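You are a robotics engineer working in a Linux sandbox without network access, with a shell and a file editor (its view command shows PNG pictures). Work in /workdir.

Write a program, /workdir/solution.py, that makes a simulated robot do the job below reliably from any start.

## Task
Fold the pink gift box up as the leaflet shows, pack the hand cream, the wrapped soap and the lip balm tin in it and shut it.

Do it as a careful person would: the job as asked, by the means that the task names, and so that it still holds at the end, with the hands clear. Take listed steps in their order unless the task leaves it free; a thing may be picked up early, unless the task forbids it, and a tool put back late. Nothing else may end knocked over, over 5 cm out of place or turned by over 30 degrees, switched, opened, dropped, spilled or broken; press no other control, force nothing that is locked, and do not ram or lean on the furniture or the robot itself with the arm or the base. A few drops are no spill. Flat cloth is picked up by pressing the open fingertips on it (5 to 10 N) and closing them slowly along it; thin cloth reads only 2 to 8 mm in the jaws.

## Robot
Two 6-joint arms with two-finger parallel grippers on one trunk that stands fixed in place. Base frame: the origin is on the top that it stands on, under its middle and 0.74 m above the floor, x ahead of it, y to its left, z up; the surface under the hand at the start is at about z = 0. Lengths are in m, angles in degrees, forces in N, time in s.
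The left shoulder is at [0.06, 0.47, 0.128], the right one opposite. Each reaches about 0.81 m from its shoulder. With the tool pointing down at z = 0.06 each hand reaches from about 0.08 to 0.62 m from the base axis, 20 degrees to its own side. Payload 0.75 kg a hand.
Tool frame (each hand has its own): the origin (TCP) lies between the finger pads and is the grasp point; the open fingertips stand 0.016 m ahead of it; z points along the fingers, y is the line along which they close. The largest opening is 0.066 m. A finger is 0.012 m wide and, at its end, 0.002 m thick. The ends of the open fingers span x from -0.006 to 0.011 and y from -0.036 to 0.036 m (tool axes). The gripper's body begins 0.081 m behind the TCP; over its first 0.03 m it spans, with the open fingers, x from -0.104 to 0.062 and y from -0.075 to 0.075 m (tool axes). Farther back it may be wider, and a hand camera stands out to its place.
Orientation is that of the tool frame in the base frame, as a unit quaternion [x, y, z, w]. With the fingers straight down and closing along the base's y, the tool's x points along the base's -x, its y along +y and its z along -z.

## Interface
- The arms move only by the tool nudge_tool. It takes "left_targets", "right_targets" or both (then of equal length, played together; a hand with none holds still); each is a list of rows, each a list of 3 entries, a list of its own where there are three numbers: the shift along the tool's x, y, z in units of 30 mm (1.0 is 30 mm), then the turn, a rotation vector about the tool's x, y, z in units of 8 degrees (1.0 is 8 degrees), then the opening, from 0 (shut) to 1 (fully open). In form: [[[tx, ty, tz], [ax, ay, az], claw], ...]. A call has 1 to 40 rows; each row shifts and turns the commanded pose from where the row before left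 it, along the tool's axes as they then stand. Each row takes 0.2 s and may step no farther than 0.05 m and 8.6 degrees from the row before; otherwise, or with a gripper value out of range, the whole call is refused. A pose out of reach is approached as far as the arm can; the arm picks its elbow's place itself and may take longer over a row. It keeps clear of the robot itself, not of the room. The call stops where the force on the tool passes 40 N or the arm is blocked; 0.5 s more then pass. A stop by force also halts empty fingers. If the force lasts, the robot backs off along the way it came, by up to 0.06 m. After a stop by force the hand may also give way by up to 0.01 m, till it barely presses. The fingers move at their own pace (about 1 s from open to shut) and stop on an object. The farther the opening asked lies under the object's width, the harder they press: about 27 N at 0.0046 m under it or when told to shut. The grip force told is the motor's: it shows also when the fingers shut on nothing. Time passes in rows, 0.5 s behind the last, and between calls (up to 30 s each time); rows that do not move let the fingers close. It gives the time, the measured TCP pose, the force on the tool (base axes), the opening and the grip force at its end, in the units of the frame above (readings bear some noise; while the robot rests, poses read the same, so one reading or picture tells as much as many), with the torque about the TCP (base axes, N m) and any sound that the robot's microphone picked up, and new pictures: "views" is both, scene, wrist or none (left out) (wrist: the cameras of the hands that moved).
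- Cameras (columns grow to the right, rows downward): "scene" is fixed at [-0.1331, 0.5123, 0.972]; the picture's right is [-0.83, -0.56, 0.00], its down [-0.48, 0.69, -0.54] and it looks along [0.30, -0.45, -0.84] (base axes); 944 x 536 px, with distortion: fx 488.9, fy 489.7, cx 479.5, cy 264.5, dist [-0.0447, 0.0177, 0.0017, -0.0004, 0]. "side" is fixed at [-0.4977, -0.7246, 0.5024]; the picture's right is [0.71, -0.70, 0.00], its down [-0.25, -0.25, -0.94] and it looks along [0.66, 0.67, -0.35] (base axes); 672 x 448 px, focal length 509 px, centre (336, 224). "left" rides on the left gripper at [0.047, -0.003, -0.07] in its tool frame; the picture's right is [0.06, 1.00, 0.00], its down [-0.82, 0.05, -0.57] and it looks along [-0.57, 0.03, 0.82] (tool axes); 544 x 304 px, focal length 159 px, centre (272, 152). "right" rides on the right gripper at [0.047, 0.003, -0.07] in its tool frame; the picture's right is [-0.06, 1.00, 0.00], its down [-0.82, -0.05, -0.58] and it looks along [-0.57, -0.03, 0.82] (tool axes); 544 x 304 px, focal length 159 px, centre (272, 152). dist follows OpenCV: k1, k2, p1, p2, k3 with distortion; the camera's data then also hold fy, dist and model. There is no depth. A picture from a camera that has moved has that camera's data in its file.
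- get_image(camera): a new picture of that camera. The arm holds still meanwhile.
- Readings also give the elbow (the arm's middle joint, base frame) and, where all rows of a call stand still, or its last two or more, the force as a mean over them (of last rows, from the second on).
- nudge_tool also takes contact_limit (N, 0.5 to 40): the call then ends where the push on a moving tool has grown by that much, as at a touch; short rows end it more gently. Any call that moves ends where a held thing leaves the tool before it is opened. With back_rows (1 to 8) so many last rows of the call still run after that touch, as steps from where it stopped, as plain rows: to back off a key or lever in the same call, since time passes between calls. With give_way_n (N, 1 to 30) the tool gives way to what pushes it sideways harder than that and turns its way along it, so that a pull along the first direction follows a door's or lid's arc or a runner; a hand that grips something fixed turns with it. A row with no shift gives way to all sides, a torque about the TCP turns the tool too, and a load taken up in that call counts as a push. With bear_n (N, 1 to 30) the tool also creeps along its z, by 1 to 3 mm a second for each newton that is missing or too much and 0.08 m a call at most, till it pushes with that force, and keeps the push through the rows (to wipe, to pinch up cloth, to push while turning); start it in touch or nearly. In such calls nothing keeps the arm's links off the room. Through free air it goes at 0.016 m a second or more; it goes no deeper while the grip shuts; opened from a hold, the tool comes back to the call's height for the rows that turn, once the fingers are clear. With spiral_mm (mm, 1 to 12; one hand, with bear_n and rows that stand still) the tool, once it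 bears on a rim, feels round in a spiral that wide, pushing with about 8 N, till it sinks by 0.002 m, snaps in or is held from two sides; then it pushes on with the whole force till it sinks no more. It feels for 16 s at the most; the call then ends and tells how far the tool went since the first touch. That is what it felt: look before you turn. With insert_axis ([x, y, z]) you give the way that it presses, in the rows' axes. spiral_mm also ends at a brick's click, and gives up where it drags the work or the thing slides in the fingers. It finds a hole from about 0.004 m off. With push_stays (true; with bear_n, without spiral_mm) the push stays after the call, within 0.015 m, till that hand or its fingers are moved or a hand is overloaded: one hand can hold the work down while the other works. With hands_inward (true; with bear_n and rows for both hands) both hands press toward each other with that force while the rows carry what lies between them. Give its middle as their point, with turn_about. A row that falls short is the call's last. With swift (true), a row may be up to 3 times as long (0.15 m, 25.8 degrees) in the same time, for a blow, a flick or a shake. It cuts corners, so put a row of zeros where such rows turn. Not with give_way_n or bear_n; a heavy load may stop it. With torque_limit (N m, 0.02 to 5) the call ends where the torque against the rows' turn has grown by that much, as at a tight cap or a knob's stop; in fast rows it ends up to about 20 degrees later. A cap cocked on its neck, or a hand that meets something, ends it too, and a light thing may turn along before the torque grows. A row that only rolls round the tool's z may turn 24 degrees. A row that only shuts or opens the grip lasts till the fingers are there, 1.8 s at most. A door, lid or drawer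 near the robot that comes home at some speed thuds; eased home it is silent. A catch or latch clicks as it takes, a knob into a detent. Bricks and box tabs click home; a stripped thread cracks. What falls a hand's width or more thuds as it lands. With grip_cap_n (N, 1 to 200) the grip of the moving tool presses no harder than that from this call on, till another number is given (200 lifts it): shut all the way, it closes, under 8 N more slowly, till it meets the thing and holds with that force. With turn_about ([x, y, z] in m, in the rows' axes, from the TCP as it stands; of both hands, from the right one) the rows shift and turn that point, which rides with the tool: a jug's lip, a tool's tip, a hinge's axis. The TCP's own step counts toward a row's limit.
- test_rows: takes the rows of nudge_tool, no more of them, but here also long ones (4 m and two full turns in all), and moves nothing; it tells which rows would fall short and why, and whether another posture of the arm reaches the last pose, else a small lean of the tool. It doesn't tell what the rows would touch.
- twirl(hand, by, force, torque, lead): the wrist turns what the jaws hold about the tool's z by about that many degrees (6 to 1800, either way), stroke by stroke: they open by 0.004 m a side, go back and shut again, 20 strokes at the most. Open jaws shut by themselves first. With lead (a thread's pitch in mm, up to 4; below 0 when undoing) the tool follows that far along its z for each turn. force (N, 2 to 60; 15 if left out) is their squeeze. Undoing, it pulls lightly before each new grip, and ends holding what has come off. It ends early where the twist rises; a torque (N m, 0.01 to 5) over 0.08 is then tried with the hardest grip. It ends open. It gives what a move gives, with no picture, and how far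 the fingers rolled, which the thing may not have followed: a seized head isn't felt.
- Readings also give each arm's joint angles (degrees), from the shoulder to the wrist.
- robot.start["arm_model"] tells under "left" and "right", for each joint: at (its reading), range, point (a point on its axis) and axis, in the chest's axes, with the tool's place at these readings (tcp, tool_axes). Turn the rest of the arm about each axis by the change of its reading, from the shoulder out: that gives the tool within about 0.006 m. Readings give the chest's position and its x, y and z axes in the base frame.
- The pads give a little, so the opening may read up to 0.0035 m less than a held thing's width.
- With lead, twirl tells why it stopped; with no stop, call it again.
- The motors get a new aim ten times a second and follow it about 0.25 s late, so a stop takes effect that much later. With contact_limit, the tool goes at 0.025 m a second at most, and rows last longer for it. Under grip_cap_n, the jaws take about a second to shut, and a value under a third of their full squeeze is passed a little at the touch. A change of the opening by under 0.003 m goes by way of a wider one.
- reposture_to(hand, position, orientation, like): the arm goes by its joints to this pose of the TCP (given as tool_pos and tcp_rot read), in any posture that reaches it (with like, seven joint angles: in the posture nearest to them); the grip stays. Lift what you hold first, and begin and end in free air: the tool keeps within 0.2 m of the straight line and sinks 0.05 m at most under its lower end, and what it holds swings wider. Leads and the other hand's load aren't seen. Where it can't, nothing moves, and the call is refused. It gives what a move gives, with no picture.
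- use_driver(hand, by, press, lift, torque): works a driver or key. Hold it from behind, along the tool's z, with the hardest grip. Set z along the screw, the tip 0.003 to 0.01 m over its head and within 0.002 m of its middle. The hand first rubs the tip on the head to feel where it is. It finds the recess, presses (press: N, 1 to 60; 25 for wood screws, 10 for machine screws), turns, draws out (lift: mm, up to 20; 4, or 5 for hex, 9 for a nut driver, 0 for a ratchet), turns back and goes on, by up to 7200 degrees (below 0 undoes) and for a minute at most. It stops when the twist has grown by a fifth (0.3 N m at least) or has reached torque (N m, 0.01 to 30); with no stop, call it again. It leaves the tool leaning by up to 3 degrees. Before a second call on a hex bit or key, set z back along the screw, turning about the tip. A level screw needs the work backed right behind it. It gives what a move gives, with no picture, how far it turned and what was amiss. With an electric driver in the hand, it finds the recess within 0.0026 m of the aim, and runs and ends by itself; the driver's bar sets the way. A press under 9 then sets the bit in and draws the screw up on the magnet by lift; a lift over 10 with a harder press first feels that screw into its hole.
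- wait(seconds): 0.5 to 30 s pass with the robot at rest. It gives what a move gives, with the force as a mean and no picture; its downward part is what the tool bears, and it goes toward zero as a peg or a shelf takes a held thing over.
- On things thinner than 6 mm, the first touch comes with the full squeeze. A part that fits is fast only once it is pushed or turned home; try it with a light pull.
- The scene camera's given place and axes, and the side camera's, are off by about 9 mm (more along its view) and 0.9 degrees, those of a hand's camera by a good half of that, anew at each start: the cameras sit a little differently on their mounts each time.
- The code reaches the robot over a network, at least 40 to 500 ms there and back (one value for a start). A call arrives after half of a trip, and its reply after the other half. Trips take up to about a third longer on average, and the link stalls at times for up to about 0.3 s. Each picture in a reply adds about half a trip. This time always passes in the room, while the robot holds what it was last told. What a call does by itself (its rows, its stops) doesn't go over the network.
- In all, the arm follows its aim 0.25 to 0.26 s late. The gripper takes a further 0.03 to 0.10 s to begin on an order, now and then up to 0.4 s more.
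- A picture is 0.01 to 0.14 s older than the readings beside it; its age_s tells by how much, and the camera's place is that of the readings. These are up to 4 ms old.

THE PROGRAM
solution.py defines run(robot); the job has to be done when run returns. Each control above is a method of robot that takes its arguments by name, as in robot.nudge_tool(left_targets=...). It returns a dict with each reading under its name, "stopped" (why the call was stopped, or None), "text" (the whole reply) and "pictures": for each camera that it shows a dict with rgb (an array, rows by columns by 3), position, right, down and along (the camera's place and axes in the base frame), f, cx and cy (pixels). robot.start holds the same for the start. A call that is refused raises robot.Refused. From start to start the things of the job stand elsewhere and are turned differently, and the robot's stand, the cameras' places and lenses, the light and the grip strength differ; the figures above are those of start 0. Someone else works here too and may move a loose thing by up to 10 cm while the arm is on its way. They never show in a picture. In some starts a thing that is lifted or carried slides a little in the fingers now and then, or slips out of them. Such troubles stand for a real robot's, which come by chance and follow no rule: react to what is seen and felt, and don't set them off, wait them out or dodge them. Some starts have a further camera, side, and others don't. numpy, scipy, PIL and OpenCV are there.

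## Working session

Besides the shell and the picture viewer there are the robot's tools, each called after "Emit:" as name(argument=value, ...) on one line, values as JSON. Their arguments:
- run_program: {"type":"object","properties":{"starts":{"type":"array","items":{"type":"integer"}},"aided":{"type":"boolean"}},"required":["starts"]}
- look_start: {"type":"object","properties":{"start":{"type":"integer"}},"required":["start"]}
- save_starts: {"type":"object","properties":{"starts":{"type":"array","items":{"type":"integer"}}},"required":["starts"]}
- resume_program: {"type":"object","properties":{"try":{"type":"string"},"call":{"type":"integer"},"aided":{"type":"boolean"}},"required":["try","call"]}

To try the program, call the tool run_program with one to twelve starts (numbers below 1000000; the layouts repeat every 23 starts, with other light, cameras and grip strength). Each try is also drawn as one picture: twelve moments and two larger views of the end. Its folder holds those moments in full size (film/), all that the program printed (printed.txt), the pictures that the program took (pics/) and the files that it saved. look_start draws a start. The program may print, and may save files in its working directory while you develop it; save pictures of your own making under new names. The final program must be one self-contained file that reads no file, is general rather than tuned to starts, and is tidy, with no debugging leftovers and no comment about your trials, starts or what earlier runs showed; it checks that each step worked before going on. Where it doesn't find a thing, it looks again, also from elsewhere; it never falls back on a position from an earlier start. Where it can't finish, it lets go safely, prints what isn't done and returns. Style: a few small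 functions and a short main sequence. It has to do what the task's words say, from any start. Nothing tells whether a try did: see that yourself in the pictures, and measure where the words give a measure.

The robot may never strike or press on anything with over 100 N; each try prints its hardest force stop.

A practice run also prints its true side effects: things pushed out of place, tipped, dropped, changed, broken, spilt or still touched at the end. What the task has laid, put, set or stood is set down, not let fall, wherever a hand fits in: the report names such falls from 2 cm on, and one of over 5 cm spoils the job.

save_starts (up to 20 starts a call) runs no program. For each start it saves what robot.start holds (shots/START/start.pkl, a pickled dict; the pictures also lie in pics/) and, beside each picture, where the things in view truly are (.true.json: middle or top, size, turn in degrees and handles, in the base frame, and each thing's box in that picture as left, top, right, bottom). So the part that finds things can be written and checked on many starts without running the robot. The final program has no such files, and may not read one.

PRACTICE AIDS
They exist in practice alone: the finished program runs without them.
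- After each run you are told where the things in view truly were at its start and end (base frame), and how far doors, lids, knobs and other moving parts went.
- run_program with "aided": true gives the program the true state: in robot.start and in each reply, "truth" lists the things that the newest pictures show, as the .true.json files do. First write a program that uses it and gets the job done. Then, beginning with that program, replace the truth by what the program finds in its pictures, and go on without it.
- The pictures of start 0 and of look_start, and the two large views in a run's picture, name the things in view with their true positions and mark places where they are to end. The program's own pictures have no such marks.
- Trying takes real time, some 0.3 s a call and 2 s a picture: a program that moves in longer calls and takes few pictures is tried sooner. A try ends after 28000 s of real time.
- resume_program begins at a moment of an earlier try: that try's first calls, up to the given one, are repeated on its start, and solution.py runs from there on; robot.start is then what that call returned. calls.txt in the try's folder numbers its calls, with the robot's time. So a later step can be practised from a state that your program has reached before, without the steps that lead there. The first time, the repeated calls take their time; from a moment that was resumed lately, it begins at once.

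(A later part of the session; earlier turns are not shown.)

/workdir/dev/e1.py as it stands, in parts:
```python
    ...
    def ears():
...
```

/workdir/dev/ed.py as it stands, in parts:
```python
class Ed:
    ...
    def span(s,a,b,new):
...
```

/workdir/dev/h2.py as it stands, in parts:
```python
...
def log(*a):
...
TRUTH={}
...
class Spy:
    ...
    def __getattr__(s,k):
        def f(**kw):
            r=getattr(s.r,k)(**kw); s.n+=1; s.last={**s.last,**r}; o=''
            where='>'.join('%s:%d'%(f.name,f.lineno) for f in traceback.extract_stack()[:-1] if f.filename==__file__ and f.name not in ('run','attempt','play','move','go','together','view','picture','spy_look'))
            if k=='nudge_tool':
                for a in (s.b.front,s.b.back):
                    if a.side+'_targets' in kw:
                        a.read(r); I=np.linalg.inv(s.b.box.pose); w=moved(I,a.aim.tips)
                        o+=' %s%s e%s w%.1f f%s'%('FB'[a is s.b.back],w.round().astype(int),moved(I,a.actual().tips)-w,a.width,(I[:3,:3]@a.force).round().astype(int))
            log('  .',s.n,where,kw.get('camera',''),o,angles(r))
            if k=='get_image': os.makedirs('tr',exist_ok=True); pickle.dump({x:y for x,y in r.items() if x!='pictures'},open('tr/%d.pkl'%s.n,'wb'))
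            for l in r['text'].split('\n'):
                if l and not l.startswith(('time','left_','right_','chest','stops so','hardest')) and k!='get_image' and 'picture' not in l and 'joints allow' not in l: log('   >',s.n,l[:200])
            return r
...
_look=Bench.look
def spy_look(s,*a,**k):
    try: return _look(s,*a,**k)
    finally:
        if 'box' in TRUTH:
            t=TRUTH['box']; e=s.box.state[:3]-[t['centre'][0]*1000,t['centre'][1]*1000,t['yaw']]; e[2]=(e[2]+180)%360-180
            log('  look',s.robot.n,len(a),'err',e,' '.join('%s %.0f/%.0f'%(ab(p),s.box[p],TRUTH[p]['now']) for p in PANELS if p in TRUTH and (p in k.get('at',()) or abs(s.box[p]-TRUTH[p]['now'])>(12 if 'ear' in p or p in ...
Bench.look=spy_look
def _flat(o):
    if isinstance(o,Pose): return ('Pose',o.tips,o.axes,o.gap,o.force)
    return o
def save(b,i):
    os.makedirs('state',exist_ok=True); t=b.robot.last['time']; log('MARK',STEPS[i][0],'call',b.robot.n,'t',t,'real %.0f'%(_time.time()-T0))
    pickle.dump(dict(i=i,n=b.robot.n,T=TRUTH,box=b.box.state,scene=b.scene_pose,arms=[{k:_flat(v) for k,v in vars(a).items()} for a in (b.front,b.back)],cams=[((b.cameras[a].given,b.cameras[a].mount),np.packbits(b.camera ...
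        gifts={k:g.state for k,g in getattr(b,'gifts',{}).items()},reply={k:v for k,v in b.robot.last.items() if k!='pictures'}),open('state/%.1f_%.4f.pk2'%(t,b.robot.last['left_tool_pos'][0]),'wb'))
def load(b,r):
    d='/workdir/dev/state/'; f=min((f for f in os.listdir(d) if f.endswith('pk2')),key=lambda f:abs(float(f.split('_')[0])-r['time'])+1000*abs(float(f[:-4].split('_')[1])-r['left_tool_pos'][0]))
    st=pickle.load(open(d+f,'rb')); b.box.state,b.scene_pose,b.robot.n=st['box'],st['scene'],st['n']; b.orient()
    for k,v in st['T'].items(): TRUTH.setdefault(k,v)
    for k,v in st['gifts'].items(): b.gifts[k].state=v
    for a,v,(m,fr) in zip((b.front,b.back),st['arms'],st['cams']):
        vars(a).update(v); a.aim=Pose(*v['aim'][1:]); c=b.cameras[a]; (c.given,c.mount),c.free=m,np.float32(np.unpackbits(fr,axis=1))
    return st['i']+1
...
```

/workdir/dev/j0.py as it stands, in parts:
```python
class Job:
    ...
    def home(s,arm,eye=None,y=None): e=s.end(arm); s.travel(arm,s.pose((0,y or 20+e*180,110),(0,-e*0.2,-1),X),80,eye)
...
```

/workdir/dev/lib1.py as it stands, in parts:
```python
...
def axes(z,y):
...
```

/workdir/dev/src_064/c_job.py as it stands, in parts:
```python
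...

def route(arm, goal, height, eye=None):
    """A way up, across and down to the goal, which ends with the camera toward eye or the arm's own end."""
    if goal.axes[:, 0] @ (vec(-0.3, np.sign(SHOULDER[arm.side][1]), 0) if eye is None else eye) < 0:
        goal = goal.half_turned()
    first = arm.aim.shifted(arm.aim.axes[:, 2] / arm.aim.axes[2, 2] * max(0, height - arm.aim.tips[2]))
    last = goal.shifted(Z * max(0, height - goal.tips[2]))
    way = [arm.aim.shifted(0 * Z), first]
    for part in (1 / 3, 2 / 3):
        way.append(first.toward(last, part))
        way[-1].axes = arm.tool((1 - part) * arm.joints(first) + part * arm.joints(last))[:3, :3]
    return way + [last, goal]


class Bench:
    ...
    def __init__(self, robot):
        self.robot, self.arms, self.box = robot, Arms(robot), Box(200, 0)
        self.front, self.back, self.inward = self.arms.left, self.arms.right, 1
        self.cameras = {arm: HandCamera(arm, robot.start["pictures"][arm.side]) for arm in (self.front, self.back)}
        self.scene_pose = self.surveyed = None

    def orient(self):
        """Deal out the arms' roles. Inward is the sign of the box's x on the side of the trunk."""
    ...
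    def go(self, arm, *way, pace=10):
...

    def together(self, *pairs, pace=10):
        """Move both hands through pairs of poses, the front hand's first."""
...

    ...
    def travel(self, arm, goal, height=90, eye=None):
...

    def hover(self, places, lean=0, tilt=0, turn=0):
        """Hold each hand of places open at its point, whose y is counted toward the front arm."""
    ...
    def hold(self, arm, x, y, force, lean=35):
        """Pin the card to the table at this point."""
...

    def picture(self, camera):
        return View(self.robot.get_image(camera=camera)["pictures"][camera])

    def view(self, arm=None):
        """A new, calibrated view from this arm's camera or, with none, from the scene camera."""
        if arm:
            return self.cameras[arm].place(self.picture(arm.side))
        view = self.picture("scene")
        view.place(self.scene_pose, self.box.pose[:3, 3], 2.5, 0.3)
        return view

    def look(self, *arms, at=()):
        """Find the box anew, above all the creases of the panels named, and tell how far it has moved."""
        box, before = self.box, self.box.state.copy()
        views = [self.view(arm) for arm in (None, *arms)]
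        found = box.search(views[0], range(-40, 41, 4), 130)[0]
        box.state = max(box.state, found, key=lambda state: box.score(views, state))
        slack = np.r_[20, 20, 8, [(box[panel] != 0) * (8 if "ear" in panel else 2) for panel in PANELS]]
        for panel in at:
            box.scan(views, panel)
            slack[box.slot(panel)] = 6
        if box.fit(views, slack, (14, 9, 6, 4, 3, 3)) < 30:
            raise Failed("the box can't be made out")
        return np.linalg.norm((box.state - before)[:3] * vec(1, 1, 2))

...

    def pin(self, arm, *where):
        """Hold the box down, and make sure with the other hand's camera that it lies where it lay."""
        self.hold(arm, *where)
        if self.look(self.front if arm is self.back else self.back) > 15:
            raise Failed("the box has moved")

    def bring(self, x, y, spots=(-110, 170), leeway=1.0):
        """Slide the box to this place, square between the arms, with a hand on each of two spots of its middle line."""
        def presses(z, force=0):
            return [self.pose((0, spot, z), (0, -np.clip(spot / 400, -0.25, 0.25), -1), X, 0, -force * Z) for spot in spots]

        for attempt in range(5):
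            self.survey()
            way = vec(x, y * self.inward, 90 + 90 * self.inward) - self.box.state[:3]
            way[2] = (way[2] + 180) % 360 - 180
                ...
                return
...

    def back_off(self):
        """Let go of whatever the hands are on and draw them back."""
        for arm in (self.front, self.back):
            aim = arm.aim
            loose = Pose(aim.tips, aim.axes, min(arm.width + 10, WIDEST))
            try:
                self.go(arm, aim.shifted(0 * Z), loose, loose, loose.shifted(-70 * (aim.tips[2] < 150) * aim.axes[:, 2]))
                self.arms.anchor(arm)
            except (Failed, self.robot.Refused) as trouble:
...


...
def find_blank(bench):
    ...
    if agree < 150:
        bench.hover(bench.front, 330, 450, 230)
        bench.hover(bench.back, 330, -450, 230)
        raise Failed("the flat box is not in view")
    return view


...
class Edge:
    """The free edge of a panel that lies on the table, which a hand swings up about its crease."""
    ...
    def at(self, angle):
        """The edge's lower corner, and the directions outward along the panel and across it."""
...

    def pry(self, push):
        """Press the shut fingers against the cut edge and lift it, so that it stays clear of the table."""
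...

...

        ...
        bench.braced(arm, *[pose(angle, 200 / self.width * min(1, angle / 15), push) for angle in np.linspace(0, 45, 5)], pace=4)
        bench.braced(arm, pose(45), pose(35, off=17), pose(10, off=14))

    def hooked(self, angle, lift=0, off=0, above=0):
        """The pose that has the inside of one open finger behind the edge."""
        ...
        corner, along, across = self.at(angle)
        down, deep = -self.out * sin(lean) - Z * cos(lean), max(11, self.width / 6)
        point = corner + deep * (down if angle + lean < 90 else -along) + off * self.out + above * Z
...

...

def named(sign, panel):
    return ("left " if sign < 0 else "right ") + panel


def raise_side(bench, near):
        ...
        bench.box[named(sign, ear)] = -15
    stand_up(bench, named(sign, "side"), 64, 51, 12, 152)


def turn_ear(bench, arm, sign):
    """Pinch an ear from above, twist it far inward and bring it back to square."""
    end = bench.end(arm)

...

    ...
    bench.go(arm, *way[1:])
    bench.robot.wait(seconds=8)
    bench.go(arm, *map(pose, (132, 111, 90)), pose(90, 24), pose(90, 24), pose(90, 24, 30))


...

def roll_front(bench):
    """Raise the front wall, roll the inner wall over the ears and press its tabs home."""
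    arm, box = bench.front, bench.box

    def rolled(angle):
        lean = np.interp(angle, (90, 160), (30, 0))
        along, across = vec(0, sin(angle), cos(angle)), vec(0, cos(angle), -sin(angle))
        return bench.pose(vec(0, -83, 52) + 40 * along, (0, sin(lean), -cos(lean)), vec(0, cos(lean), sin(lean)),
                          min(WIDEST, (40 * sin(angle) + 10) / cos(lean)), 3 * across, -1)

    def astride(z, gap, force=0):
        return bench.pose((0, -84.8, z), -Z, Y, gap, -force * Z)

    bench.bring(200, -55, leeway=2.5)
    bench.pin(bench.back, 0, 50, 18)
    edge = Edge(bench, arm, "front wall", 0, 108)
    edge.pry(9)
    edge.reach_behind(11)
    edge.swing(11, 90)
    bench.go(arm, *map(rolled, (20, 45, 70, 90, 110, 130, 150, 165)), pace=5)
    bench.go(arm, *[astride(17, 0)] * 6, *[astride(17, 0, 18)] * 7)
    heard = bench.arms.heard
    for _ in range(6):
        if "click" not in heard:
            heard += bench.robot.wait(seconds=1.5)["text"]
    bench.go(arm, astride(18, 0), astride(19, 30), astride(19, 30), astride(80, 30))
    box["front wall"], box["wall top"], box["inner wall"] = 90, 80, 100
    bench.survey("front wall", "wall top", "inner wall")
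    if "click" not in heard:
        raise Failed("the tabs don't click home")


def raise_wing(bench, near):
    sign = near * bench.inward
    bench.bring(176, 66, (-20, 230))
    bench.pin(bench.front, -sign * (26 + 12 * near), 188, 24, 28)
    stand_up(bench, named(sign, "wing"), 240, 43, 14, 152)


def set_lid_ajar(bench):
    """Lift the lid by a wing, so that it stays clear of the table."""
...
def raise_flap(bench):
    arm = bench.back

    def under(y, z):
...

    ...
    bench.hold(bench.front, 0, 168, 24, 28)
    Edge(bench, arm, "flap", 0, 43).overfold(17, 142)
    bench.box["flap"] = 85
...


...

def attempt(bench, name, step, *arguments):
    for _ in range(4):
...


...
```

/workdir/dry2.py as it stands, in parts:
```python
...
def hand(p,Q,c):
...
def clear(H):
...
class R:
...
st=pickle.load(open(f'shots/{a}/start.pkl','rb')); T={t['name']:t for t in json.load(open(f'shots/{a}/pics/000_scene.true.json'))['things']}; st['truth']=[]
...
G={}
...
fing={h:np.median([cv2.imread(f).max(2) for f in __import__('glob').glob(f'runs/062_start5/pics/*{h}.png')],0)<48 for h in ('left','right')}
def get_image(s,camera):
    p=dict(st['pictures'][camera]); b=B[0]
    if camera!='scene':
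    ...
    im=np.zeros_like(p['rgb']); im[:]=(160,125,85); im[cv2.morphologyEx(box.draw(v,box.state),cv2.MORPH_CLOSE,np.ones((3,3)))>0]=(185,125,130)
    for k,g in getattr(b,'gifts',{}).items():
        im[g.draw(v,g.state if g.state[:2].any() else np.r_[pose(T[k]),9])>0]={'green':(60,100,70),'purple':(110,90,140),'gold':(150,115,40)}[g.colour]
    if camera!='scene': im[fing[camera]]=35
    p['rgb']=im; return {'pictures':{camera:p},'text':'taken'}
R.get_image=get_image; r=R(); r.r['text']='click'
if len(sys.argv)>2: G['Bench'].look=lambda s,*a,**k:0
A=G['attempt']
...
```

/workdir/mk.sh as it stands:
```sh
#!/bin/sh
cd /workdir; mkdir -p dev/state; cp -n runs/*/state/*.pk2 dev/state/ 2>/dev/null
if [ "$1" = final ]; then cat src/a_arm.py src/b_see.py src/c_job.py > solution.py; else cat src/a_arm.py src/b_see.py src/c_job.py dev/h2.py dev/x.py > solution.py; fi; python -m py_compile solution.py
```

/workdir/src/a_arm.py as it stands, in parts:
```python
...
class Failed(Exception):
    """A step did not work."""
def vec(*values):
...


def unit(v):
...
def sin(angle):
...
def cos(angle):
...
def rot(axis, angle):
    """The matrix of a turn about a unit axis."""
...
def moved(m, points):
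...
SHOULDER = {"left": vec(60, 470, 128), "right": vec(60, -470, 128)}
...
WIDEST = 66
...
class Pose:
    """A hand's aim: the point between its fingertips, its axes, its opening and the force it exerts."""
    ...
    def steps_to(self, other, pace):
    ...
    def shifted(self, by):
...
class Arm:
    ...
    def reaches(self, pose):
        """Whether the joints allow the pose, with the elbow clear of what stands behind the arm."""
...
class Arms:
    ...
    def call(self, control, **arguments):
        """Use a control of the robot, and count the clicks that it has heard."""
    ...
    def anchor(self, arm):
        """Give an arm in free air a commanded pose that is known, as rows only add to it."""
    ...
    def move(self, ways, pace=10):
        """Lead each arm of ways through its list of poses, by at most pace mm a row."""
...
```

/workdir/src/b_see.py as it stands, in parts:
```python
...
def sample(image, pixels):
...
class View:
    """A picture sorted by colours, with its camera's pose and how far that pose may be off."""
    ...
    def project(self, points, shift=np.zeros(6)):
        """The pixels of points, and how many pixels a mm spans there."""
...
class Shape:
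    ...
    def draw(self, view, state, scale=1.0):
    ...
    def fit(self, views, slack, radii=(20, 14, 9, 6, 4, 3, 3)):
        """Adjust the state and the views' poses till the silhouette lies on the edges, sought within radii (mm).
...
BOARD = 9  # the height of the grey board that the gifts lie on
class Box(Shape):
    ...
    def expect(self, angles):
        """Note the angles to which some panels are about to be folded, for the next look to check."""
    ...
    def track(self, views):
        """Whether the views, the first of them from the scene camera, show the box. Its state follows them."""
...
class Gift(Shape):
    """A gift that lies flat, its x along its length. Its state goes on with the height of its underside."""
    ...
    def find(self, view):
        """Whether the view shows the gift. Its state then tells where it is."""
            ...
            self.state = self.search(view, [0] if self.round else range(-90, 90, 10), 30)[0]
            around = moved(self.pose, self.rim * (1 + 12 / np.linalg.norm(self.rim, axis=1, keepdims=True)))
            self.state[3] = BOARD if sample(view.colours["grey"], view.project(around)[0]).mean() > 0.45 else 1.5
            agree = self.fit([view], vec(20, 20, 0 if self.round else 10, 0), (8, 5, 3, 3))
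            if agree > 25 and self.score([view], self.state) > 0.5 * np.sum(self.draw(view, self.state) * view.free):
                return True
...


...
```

```bash
cd /workdir && cat > /tmp/e.py <<'E'
from dev.ed import Ed
with Ed('src/b_see.py') as e:
    e.span('            around = moved(self.pose','            agree = self.fit([view], vec(20, 20, 0 if','''            around = view.project(moved(self.pose, self.rim + [8 * unit(point) + BOARD * Z for point in self.rim]))[0]
            on_board = sample(view.colours["grey"], around).sum() > 0.45 * sample(view.free, around).sum()
            self.state[3] = BOARD if on_board else 1.5
''')
    e.sub('> 0.5 * np.sum(self.draw','> 0.4 * np.sum(self.draw')
with Ed('src/c_job.py') as e:
    e.sub('''        self.scene_pose = self.surveyed = None
''','''        self.scene_pose = self.surveyed = None
        self.locked = False
''')
    e.span('    def picture(self, camera):','    def view(self, arm=None)','''    def park(self):
        self.hover({self.front: (320, 330, 200), self.back: (320, -330, 200)})

    def wait(self, seconds):
        self.arms.call("wait", seconds=seconds)

    def picture(self, camera):
        return View(self.arms.call("get_image", camera=camera)["pictures"][camera])

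''')
    e.span('    def look(self, *arms, at=()):','    def pin(self','''    def look(self, *arms):
        """Find the box anew, and tell how far it has moved."""
        before = self.box.state[:3].copy()
        if not self.box.track([self.view(arm) for arm in (None, *arms)]):
            raise Failed("the box can't be made out")
        return np.linalg.norm((self.box.state[:3] - before) * vec(1, 1, 2))

    def survey(self):
        """Look at the box with both hands above it, unless that has just been done."""
        if self.surveyed == (self.front.aim, self.back.aim):
            return
        if self.box["back wall"] < 25:
            self.hover({self.front: (180, 85, 170), self.back: (180, -295, 170)})
        else:
            self.hover({self.back: (180, -305, 110)}, 11)
            self.hover({self.front: (180, 85, 170)})
        self.look(self.front, self.back)
        self.surveyed = self.front.aim, self.back.aim

''')
    e.span('    def bring(self, x, y','    def back_off(self):','''    def slide(self, way):
        """Shift and turn the box with both hands pressed on it."""
        def presses(z, force=0):
            return [self.pose((0, spot, z), (0, -0.25 * np.sign(spot), -1), X, 0, -force * Z)
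                    for spot in (-110 if self.box["front wall"] < 5 else -50, 170)]

        for arm, pose in zip((self.front, self.back), presses(25)):
            self.travel(arm, pose, 110)
        pairs = [presses(5), presses(4, 8), presses(4, 8)]
        for _ in range(4):
            self.box.state[:3] += way / 4
            pairs.append(presses(4, 8))
            for last, new in zip(*pairs[-2:]):
                last.force = new.force = 4.5 * unit(new.tips - last.tips) - 8 * Z
        self.together(*pairs, presses(5), presses(30), pace=6)

    def astride(self, z, gap=0, force=0):
        """The pose that has the upright front wall between the jaws."""
        return self.pose((0, -84.8, z), -Z, Y, gap, -force * Z)

    def tow(self, way):
        """Shift and turn the box by its front wall."""
        self.travel(self.front, self.astride(70, 36), 110, -X)
        poses = [self.astride(30, 36), *[self.astride(30)] * 4]
        for _ in range(4):
            self.box.state[:3] += way / 4
            poses.append(self.astride(30, 0, 2))
        self.go(self.front, *poses, *[self.astride(30, 30)] * 3, self.astride(80, 30), pace=7)

    def bring(self, x, y, leeway=1.0):
        """Put the box in this place, square between the arms."""
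        for tries in range(5):
            self.survey()
            way = vec(x, y * self.inward, 90 + 90 * self.inward) - self.box.state[:3]
            way[2] = (way[2] + 180) % 360 - 180
            if np.all(abs(way) < vec(6, 9, 3) * (leeway + tries / 4)):
                return
            (self.tow if self.locked else self.slide)(way)
        raise Failed("the box doesn't slide into place")

''')
    e.sub('''        bench.hover(bench.front, 330, 450, 230)
        bench.hover(bench.back, 330, -450, 230)
''','''        bench.park()
''')
    e.sub('pose(45), pose(35, off=17), pose(10, off=14))','pose(45), pose(35, off=17))')
    e.span('        down, deep = -self.out','def named(sign','''        down = -self.out * sin(lean) - Z * cos(lean)
        point = corner + 11 * (down if angle + lean < 90 else -along) + off * self.out + above * Z
        return self.bench.pose(point, down, Z * sin(lean) - self.out * cos(lean), gap, lift * across, 1)

    def reach_behind(self, angle):
        self.bench.travel(self.arm, self.hooked(angle, off=14, above=25), self.arm.aim.tips[2])
        self.bench.go(self.arm, self.hooked(angle, off=12), pace=6)

    def overfold(self, start, to):
        """Card springs back, so fold it far beyond square and keep it there for a while."""
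        angles = [start, *(angle for angle in (30, 45, 65, 80, 90, 110, 130) if start < angle < to), to]
        self.bench.go(self.arm, *[self.hooked(angle, 160 / self.width) for angle in angles],
                      self.hooked(to, 320 / self.width), pace=6)
        self.bench.wait(12)
        self.bench.go(self.arm, *map(self.hooked, (120, 90, 65)), self.hooked(65, above=50))


def stand_up(bench, panel, y, width, push, to, least):
    """Crease a panel with the back hand so that it stands upright."""
    edge, angle = Edge(bench, bench.back, panel, y, width), bench.box[panel]
    bench.box.expect({panel: 90})
    if angle < 10:
        edge.pry(push)
    edge.reach_behind(max(17, angle - 15))
    edge.overfold(max(17, angle - 15), to + 6 * (angle > 65))
    bench.survey()
    if bench.box[panel] < least:
        raise Failed(f"the {panel} doesn't stand up")


''')
    e.sub('64, 51, 12, 152)','64, 51, 12, 155 + 3 * near, 83)')
    e.sub('''            turn_ear(bench, arm, sign)
            bench.box[ear] = 90
    bench.survey(*ears.values())''','''            bench.box.expect({ear: 90})
            turn_ear(bench, arm, sign)
    bench.survey()''')
    e.sub('bench.robot.wait(seconds=8)','bench.wait(8)')
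    e.span('def roll_front(bench):','def attempt(','''def roll_front(bench):
    """Raise the front wall, and roll the inner wall over the ears till both lie between the jaws."""
    arm, start = bench.front, max(11, bench.box["front wall"] - 10)
    edge = Edge(bench, arm, "front wall", 0, 108)

    def behind(angle, off=2):
        lean, (corner, along, across) = np.interp(angle, (45, 90), (0, 18)), edge.at(angle)
        depth = 18 * (vec(0, sin(24), -cos(24)) if angle < 50 else -along)
        return bench.pose(corner + depth - off * Y, (0, sin(lean), -cos(lean)), Y, 0, 1.5 * across)

    def rolled(angle):
        lean = np.interp(angle, (90, 160), (30, 0))
        along, across = vec(0, sin(angle), cos(angle)), vec(0, cos(angle), -sin(angle))
        return bench.pose(vec(0, -83, 52) + 40 * along, (0, sin(lean), -cos(lean)), vec(0, cos(lean), sin(lean)),
                          min(WIDEST, (40 * sin(angle) + 10) / cos(lean)), 3 * across, -1)

    flat = bench.box["front wall"] < 9
    bench.box.expect({"front wall": 90, "wall top": 80, "inner wall": 100})
    if flat:
        edge.pry(9)
        bench.go(arm, behind(30, 24), behind(start, 22))
    else:
        bench.travel(arm, behind(start, 30), 120)
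    bench.go(arm, *[behind(angle) for angle in (start, 25, 45, 65, 80, 90) if angle >= start], pace=8)
    bench.go(arm, *map(rolled, (20, 45, 70, 90, 110, 130, 150, 165)), pace=5)


def lock_front(bench):
    """Double the front wall over the ears and press its tabs home."""
    arm = bench.front
    bench.bring(200, -55, leeway=2.5)
    bench.pin(bench.back, 0, 50, 18)
    if bench.box["front wall"] < 80:
        roll_front(bench)
        bench.arms.clicks = 0
    else:
        bench.travel(arm, bench.astride(25, 50), 110, -X)
    bench.go(arm, *[bench.astride(17)] * 6, *[bench.astride(17, 0, 18)] * 7)
    for _ in range(6):
        if bench.arms.clicks < 2:
            bench.wait(2)
    bench.go(arm, bench.astride(18), *[bench.astride(19, 30)] * 3, bench.astride(80, 30))
    bench.box.expect({"front wall": 90})
    bench.survey()
    bench.locked = bench.arms.clicks >= 2 and bench.box["front wall"] > 84
    if not bench.locked:
        raise Failed("the tabs don't click home")


def raise_wing(bench, near):
    sign = near * bench.inward
    bench.bring(176, 66)
    bench.pin(bench.front, -sign * (26 + 12 * near), 188, 24, 28)
    stand_up(bench, named(sign, "wing"), 240, 43, 14, 158, 88)


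def set_lid_ajar(bench):
    """Lift the lid by a wing, so that it stays clear of the table."""
    arm, sign = bench.back, -bench.inward

    def pose(angle, gap=0, above=0):
        return bench.pose(vec(71 * sign, 85, above) + rot(X, angle) @ vec(0, 160, 29), (0.2 * sign, 0, -1), X, gap)

    bench.pin(bench.front, 0, 10, 14, 25)
    bench.box.expect({"back wall": 13})
    bench.travel(arm, pose(0, 40, 40))
    bench.go(arm, pose(0, 40), *map(pose, (0, 0, 0, 15, 30, 42)))
    bench.wait(6)
    bench.go(arm, pose(15), pose(15, 30), pose(15, 30), pose(15, 30, 50))
    bench.survey()
    if bench.box["back wall"] < 7:
        raise Failed("the lid still lies on the table")


def raise_flap(bench):
    """Put a finger under the flap's edge, press the lid down in front of it and crease the flap."""
    arm, angle = bench.back, bench.box["flap"]
    edge = Edge(bench, arm, "flap", 0, 43)

    def under(y, z):
        return bench.pose((0, y, z), (0, -sin(38), -cos(38)), Y, WIDEST, finger=-1)

    bench.bring(176, 66, leeway=1.5)
    if bench.box["back wall"] < 7:
        set_lid_ajar(bench)
    bench.box.expect({"back wall": 8, "flap": 85})
    bench.travel(arm, under(375, 50), 130, -X)
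    bench.go(arm, under(350, 5), under(332, 4))
    bench.hold(bench.front, 0, 168, 24, 28)
    edge.overfold(17, 142)
    bench.survey()
    if bench.box["flap"] < 70:
        raise Failed("the flap doesn't stand up")


def on_lid(bench, angle, reach, lean, force=1, off=0):
    """The pose that has the shut fingers on the lid's outside, this far from its hinge, at this angle to the table."""
    along, across = vec(0, cos(angle), sin(angle)), vec(0, -sin(angle), cos(angle))
    hinge = vec(0, 85, 1.5) + rot(X, min(angle, 90)) @ (50.9 * Y)
    return bench.pose(hinge + reach * along - (3 + off) * across, (0, -sin(lean), -cos(lean)), X, 0, force * across)


def raise_lid(bench):
    """Fold the back wall up with the lid."""
    def pose(angle):
        return on_lid(bench, angle, 140, 45, off=np.interp(angle, (8, 40), (13, 0)))

    bench.bring(176, 66, leeway=2)
    if bench.box["back wall"] < 5:
        set_lid_ajar(bench)
    bench.pin(bench.front, 0, -10, 16, 25)
    bench.box.expect({"back wall": 48})
    bench.travel(bench.back, on_lid(bench, 8, 180, 45, 0, 18))
    bench.go(bench.back, *map(pose, (8, 25, 40, 55, 70, 80, 90)))
    bench.wait(10)
    bench.go(bench.back, *map(pose, (75, 60, 45, 35)))
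    bench.survey()
    if bench.box["back wall"] < 35:
        raise Failed("the lid doesn't stay up")


def grip(middle, heading, gap, force=0):
    """The pose at a gift, with the hand leaning along it toward this heading."""
    return Pose(middle, rot(Z, heading) @ rot(Y, 200), gap, -force * Z)


def above(bench, gift):
    """Find a gift, from several places if need be, and hold the open hand over it. Gives the hand's heading."""
    arm = bench.front
    for x, y in ((160, 240), (180, 60), (260, 260), (90, 200), (250, 150)):
        bench.hover({arm: (x, y, 130)}, -20)
        for _ in range(3):
            if not gift.find(bench.view(arm)):
                break
            outward = np.degrees(np.arctan2(*(gift.state[:2] - SHOULDER[arm.side][:2])[::-1]))
            heading = gift.state[2] + 180 * (cos(gift.state[2] - outward) < 0)
            goal = grip((*gift.state[:2], 70), heading, WIDEST)
            if arm.aim.steps_to(goal, 10) == 1:
                return heading
            bench.travel(arm, goal, 70, goal.axes[:, 0])
    raise Failed("it is not in view")


def pack(bench, gift, across, along):
    """Set a gift down in the box, crosswise, this far from the middle toward the far side and the lid."""
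    def is_packed():
        return gift.find(bench.view(arm)) and np.linalg.norm(gift.state[:2] - place(0)[:2]) < 12

    def place(z, along=along):
        return moved(bench.box.pose, vec(-bench.inward * across, along, z))

    arm = bench.front
    bench.bring(180, -15, leeway=2)
    if is_packed():
        return
    heading, crosswise = above(bench, gift), bench.box.state[2] + 90 + 90 * bench.inward
    middle = gift.state[[0, 1, 3]] + 4 * Z
    bench.go(arm, grip(middle + 30 * Z, heading, WIDEST), *[grip(middle, heading, gap) for gap in (WIDEST, WIDEST, 0, 0, 0)], pace=7)
    for way in ([grip(middle + 26 * Z, heading, 0)],
                [grip(place(69, -130), crosswise, 0), grip(place(69), crosswise, 0)],
                [grip(place(14), crosswise, 0), grip(place(6), crosswise, 0, 4)]):
        if arm.width < 12:
            raise Failed("it is not in the hand")
        bench.arms.move({arm: way})
    bench.go(arm, *[grip(place(z), crosswise, min(arm.width + 12, WIDEST)) for z in (7, 7, 7, 7, 75)])
    bench.survey()
    if not is_packed():
        raise Failed("it is not in its place")


def shut(bench):
    """Lower the lid, tuck its flap in behind the front wall and press it home."""
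    front, back, box = bench.front, bench.back, bench.box

    def lid(angle, force=1):
        return on_lid(bench, angle, np.interp(angle, (115, 158), (135, 90)), np.interp(angle, (90, 170), (55, 20)), force)

    def finger(at, force=0 * X):
        return bench.pose(at, (0, sin(42), -cos(42)), Y, 0, force)

    def flap(angle, fold, force=0, off=0):
        return finger(vec(0, 79 - off, 52.4) + rot(X, angle) @ (163 * Y + rot(X, fold) @ (24 * Y)), force * Y)

    bench.bring(180, -15, leeway=2)
    start = box["back wall"] + box["lid"] - 13
    box.expect({"back wall": 90, "lid": 90})
    bench.travel(front, finger((0, -84, 75)), 90, -X)
    bench.go(front, finger((0, -84, 56)), finger((0, -84, 55), -10 * Z), pace=6)
    bench.go(back, *[lid(angle) for angle in (start, 55, 70, 85, 100, 115, 130, 145, 158) if angle >= start], pace=7)
    bench.go(front, finger((0, -84, 58)), flap(158, 87, off=12), flap(158, 115, 3), pace=4)
    bench.together((flap(169, 112, 3), lid(169, 2)), pace=4)
    bench.go(front, flap(169, 90, off=20))
    bench.go(back, lid(180, 12), pace=4)
    bench.wait(25)
    bench.go(back, *[lid(angle, 0) for angle in (180, 170, 160, 140)])
    bench.wait(15)
    bench.survey()
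    if box["back wall"] + box["lid"] < 177:
        raise Failed("the lid doesn't stay down")


STEPS = (("find the box", take_bearings),
         ("fold up the far side", raise_side, -1),
         ("fold up the near side", raise_side, 1),
         ("turn in the back ears", turn_ears, "back"),
         ("turn in the front ears", turn_ears, "front"),
         ("lock the front wall", lock_front),
         ("fold the near wing", raise_wing, 1),
         ("fold the far wing", raise_wing, -1),
         ("fold the flap", raise_flap),
         ("fold up the back wall", raise_lid),
         ("pack the hand cream", pack, Gift("green", 90, 30), 0, 36),
         ("pack the soap", pack, Gift("purple", 70, 44), 31, -26),
         ("pack the lip balm", pack, Gift("gold", 53, 53), -40, -20),
         ("shut the box", shut))


''')
    e.sub('''    arm, angle = bench.back, bench.box["flap"]
    edge = Edge(bench, arm, "flap", 0, 43)
''','''    arm = bench.back
''')
    e.sub('    edge.overfold(17, 142)','    Edge(bench, arm, "flap", 0, 43).overfold(17, 142)')
with Ed('dev/h2.py') as e:
    e.sub("def spy_look(s,*a,**k):\n","def spy_look(s,*a,**k):\n    U=list(s.box.unsure)\n")
    e.sub("p in k.get('at',())","p in U")
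    e.sub("'picture','spy_look')","'picture','spy_look','call','wait')")
    e.sub("Bench.look=spy_look\n","""Bench.look=spy_look
_find=Gift.find
def spy_find(s,v):
    ok=_find(s,v); t=TRUTH.get({'green':'hand cream','purple':'wrapped soap','gold':'lip balm tin'}[s.colour])
    log('  find',s.colour,ok,*([s.state.round(),'err',s.state[:2]-1000*vec(*t['centre'][:2])] if ok and t else [])); return ok
Gift.find=spy_find
""")
    e.sub("gifts={k:g.state for k,g in getattr(b,'gifts',{}).items()},","locked=b.locked,")
    e.sub("    for k,v in st['gifts'].items(): b.gifts[k].state=v\n","    b.locked=st.get('locked',False)\n")
with Ed('dry2.py') as e:
    e.span("    for k,g in getattr(b,'gifts'","    if camera!='scene': im[fing","""    for k,g in GIFTS.items():
        im[g.draw(v,GS[k])>0]={'green':(60,100,70),'purple':(110,90,140),'gold':(150,115,40)}[g.colour]
""")
    e.sub("def get_image(s,camera):\n","""GIFTS=dict(zip(('hand cream','wrapped soap','lip balm tin'),[x[2] for x in G['STEPS'] if x[0].startswith('pack')])); GS={k:np.r_[pose(T[k]),9] if k in T else np.r_[pose(T['gift goods board']),9] for k in GIFTS}; HELD=[]
_n=R.nudge_tool
def nudge(s,**k):
    o=_n(s,**k); h=B[0].front.side; Q=Ro.from_quat(o[h+'_tcp_rot']); p=np.array(o[h+'_tool_pos'])*1000+Q.apply([3,0,16])
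    if h+'_targets' in k:
        if k[h+'_targets'][-1][2]>0.1: HELD.clear()
        elif not HELD: HELD.extend(n for n in GS if np.linalg.norm(p-GS[n][[0,1,3]])<15)
    for n in HELD: x=Q.apply([1,0,0]); GS[n]=np.r_[p[:2],np.degrees(np.arctan2(x[1],x[0])),3]; o[h+'_grip_width']=s.r[h+'_grip_width']=GIFTS[n].width/1000
    return o
R.nudge_tool=nudge
def get_image(s,camera):
""")
    e.sub("G['Bench'].look=lambda s,*a,**k:0","G['Bench'].look=lambda s,*a,**k:s.box.unsure.clear() or 0")
E
PYTHONPATH=. python /tmp/e.py && (python dry2.py 8 > /tmp/a & python dry2.py 18 fast > /tmp/b & python dry2.py 5 cmd >/tmp/c & wait; cat /tmp/a /tmp/b /tmp/c)
```

```text
NEAR {'hands': 14} raise_side:292>stand_up:273>pry:244>braced:63>together:58 [-104.   37.  -95.] [ -27.   75. -101.]
NEAR {'hands': 14} raise_side:292>stand_up:273>pry:245>braced:63>together:58 [-104.   37.  -95.] [ -27.   75. -101.]
NEAR {'hands': 16} raise_side:292>stand_up:274>reach_behind:257 [-55.  81. -82.] [-40.  61. -81.]
NEAR {'hands': 15} raise_side:292>stand_up:275>overfold:262 [-52.  83. -78.] [-40.  34. -81.]
NEAR {'hands': 16} raise_side:292>stand_up:275>overfold:265 [ -87.   39. -123.] [-40.  75. -81.]
NEAR {'hands': 16} raise_side:292>stand_up:276>survey:113>hover:76 [-109.   37. -117.] [-40.  75. -81.]
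FAILED lock the front wall the tabs don't click home lock_front:373
FAILED fold the near wing the right wing doesn't stand up raise_wing:380>stand_up:278
NEAR {'hands': 11} raise_wing:380>stand_up:273>pry:244>braced:63>together:58 [-106.   34.  -85.] [ -14.   75. -101.]
NEAR {'hands': 11} raise_wing:380>stand_up:273>pry:245>braced:63>together:58 [-106.   34.  -85.] [ -14.   75. -101.]
NEAR {'hands': 13} raise_wing:380>stand_up:274>reach_behind:257 [-52.  77. -79.] [-40.  61. -81.]
NEAR {'hands': 15} raise_wing:380>stand_up:275>overfold:262 [-53.  83. -80.] [-40.  48. -81.]
NEAR {'hands': 17} raise_wing:380>stand_up:275>overfold:265 [ -46.   89. -118.] [-65.  23. -85.]
NEAR {'hands': 16} raise_wing:380>stand_up:276>survey:113>hover:76 [-105.   39. -108.] [-27.  75. -81.]
FAILED fold the far wing the left wing doesn't stand up raise_wing:380>stand_up:278
FAILED shut the box the left hand can't reach [169. 130. 100.] with joints [-60. -15.  49. -50.  26. -20.] shut:522>survey:116>hover:76
The left hand is not free: the left hand can't reach [169. 141. 112.] with joints [-59. -19.  49. -46.  29. -24.]
The box is folded, packed and shut.
dry ok 223 calls 645 s
The box is folded, packed and shut.
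dry ok 178 calls 542 s
NEAR {'pole': 20} raise_side:289>pin:122>hold:82
NEAR {'pole': 20} raise_side:292>stand_up:273>pry:240>travel:67
NEAR {'pole': 20} raise_side:292>stand_up:273>pry:241
NEAR {'pole': 20} raise_side:292>stand_up:273>pry:245>braced:63>together:58
NEAR {'pole': 20} raise_side:292>stand_up:274>reach_behind:256>travel:67
NEAR {'pole': 20} raise_side:292>stand_up:274>reach_behind:257
NEAR {'pole': 20} raise_side:292>stand_up:275>overfold:262
NEAR {'pole': 20} raise_side:292>stand_up:275>overfold:265
NEAR {'pole': 20} turn_ears:321>turn_ear:308
The box is folded, packed and shut.
dry ok 177 calls 537 s
```

```bash
cd /workdir && cat > /tmp/e.py <<'E'
from dev.ed import Ed
with Ed('src/c_job.py') as e:
    e.sub('def route(arm, goal','''def drawn_back(arm, height):
    """The hand's aim drawn back along the fingers to this height, and set more upright if the arm needs that."""
    pose = arm.aim.shifted(arm.aim.axes[:, 2] / arm.aim.axes[2, 2] * max(0, height - arm.aim.tips[2]))
    for _ in range(4):
        if not arm.reaches(pose):
            pose.axes = Rotation.from_rotvec(np.cross(Z, pose.axes[:, 2]) / 4).as_matrix() @ pose.axes
    return pose


def route(arm, goal''')
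    e.sub('''    first = arm.aim.shifted(arm.aim.axes[:, 2] / arm.aim.axes[2, 2] * max(0, height - arm.aim.tips[2]))
    last = goal.shifted(Z * max(0, height - goal.tips[2]))
''','''    first, last = drawn_back(arm, height), goal.shifted(Z * max(0, height - goal.tips[2]))
''')
    e.span('            aim = arm.aim\n            loose','                self.arms.anchor(arm)','''            loose = Pose(arm.aim.tips, arm.aim.axes, min(arm.width + 10, WIDEST))
            try:
                self.go(arm, arm.aim.shifted(0 * Z), loose, loose)
                self.go(arm, drawn_back(arm, min(arm.aim.tips[2] + 60, 150)))
''')
    e.sub('''    bench.locked = bench.arms.clicks >= 2 and bench.box["front wall"] > 84
    if not bench.locked:
        raise Failed("the tabs don't click home")
''','''    if bench.arms.clicks < 2 or bench.box["front wall"] < 72:
        raise Failed("the tabs don't click home")
    bench.locked, bench.box["front wall"] = True, 90
''')
    e.sub('if bench.box["front wall"] < 80:','if bench.box["front wall"] < 72:')
    e.sub('240, 43, 14, 158, 88)','240, 43, 14, 158, 85)')
E
PYTHONPATH=. python /tmp/e.py && nproc && for s in $(seq 0 22); do echo "python dry2.py $s fast | grep -v 'hands.: 1[0-9]\|The box is\|dry ok' | sed 's/^/$s /'"; done | xargs -P 8 -d '\n' -n1 sh -c; ./mk.sh
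```

```text
2
4 FAILED pack the lip balm the left hand can't reach [ 98. 316.  70.] with joints [-81. -15.  47.   3.  78.   8.] pack:489>above:473>travel:75
1 NEAR {'hands': 20} raise_wing:388>stand_up:281>pry:252>braced:71>together:66 [-107.   42.  -99.] [ -27.   75. -111.]
1 NEAR {'hands': 20} raise_wing:388>stand_up:281>pry:253>braced:71>together:66 [-107.   42.  -99.] [ -27.   75. -111.]
0 NEAR {'hands': 20} raise_side:300>stand_up:281>pry:252>braced:71>together:66 [-107.   43. -108.] [ -40.   75. -111.]
0 NEAR {'hands': 20} raise_side:300>stand_up:281>pry:253>braced:71>together:66 [-107.   43. -108.] [ -40.   75. -111.]
0 FAILED pack the lip balm the left hand can't reach [ 87. 290.  90.] with joints [-84. -13.  40.   2.  82.   6.] pack:489>above:473>travel:75
2 NEAR {'hands': 20} raise_side:300>stand_up:281>pry:252>braced:71>together:66 [-107.   42. -108.] [ -40.   75. -111.]
2 NEAR {'hands': 20} raise_side:300>stand_up:281>pry:253>braced:71>together:66 [-107.   42. -108.] [ -40.   75. -111.]
3 NEAR {'hands': 20} raise_wing:388>stand_up:281>pry:252>braced:71>together:66 [-105.   43. -100.] [ -27.   75. -111.]
3 NEAR {'hands': 20} raise_wing:388>stand_up:281>pry:253>braced:71>together:66 [-105.   43. -100.] [ -27.   75. -111.]
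8 NEAR {'hands': 20} raise_wing:388>stand_up:283>overfold:270 [-59.  80. -88.] [-40.  61. -81.]
13 NEAR {'hands': 20} raise_wing:388>stand_up:282>reach_behind:265 [-59.  74. -80.] [-40.  75. -81.]
19 NEAR {'hands': 20} raise_side:300>stand_up:281>pry:252>braced:71>together:66 [-107.   43. -108.] [ -40.   75. -111.]
19 NEAR {'hands': 20} raise_side:300>stand_up:281>pry:253>braced:71>together:66 [-107.   43. -108.] [ -40.   75. -111.]
20 NEAR {'hands': 20} raise_side:300>stand_up:281>pry:252>braced:71>together:66 [-106.   43. -109.] [ -40.   75. -111.]
20 NEAR {'hands': 20} raise_side:300>stand_up:281>pry:253>braced:71>together:66 [-106.   43. -109.] [ -40.   75. -111.]
```

```bash
cd /workdir && cat > /tmp/e.py <<'E'
from dev.ed import Ed
with Ed('src/c_job.py') as e:
    e.span('def grip(middle','def shut(bench)','''def over(arm, gift):
    """The pose of the open hand over a gift, leaning along it and away from the shoulder as far as the arm needs."""
    outward = np.degrees(np.arctan2(*(gift.state[:2] - SHOULDER[arm.side][:2])[::-1]))
    heading = gift.state[2] + 180 * (cos(gift.state[2] - outward) < 0)
    poses = [Pose((*gift.state[:2], 70), rot(Z, heading) @ rot(Y, 180 + lean), WIDEST) for lean in (18, 22, 26, 30, 35)]
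    return next((pose for pose in poses if arm.reaches(pose.shifted(5 * Z))), poses[-1])


def approach(bench, gift):
    """Find a gift, from several places if need be, and go on till the hand's camera shows it under the hand."""
    arm = bench.front
    for x, y in ((160, 240), (180, 60), (260, 260), (90, 200), (250, 150)):
        bench.hover({arm: (x, y, 120)}, -24)
        for _ in range(4):
            if not gift.find(bench.view(arm)):
                break
            goal, last = over(arm, gift), arm.aim
            bench.arms.move({arm: [goal]}, 20)
            if last.steps_to(goal, 10) == 1:
                return
    raise Failed("it is not in view")


def pack(bench, gift, across, along):
    """Set a gift down in the box, crosswise, this far from the middle toward the far side and the lid."""
    arm = bench.front

    def place(z, along=along):
        return moved(bench.box.pose, vec(-bench.inward * across, along, z))

    def is_packed():
        return gift.find(bench.view(arm)) and np.linalg.norm(gift.state[:2] - place(0)[:2]) < 12

    bench.bring(180, -15, leeway=2)
    if is_packed():
        return
    approach(bench, gift)
    middle, axes = gift.state[[0, 1, 3]] + 4 * Z, arm.aim.axes
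    crosswise = rot(Z, bench.box.state[2] - 90 * bench.inward - np.degrees(np.arctan2(axes[1, 1], axes[0, 1]))) @ axes
    bench.go(arm, *[Pose(middle, axes, gap) for gap in (WIDEST, WIDEST, 0, 0, 0)], pace=7)
    for way in ([Pose(middle + 26 * Z, axes, 0)],
                [Pose(place(69, -130), crosswise, 0), Pose(place(69), crosswise, 0)],
                [Pose(place(14), crosswise, 0), Pose(place(6), crosswise, 0, -4 * Z)]):
        if arm.width < 12:
            raise Failed("it is not in the hand")
        bench.arms.move({arm: way})
    bench.go(arm, *[Pose(place(z), crosswise, min(arm.width + 12, WIDEST)) for z in (7, 7, 7, 7, 75)])
    bench.survey()
    if not is_packed():
        raise Failed("it is not in its place")


''')
E
PYTHONPATH=. python /tmp/e.py && for s in 0 4 11 18; do echo "python dry2.py $s fast | grep -v 'hands.: [12][0-9]\|The box is' | sed 's/^/$s /'"; done | xargs -P 2 -d '\n' -n1 sh -c; ./mk.sh
```

```text
4 dry ok 180 calls 542 s
0 dry ok 180 calls 542 s
11 dry ok 182 calls 546 s
18 dry ok 181 calls 543 s
```

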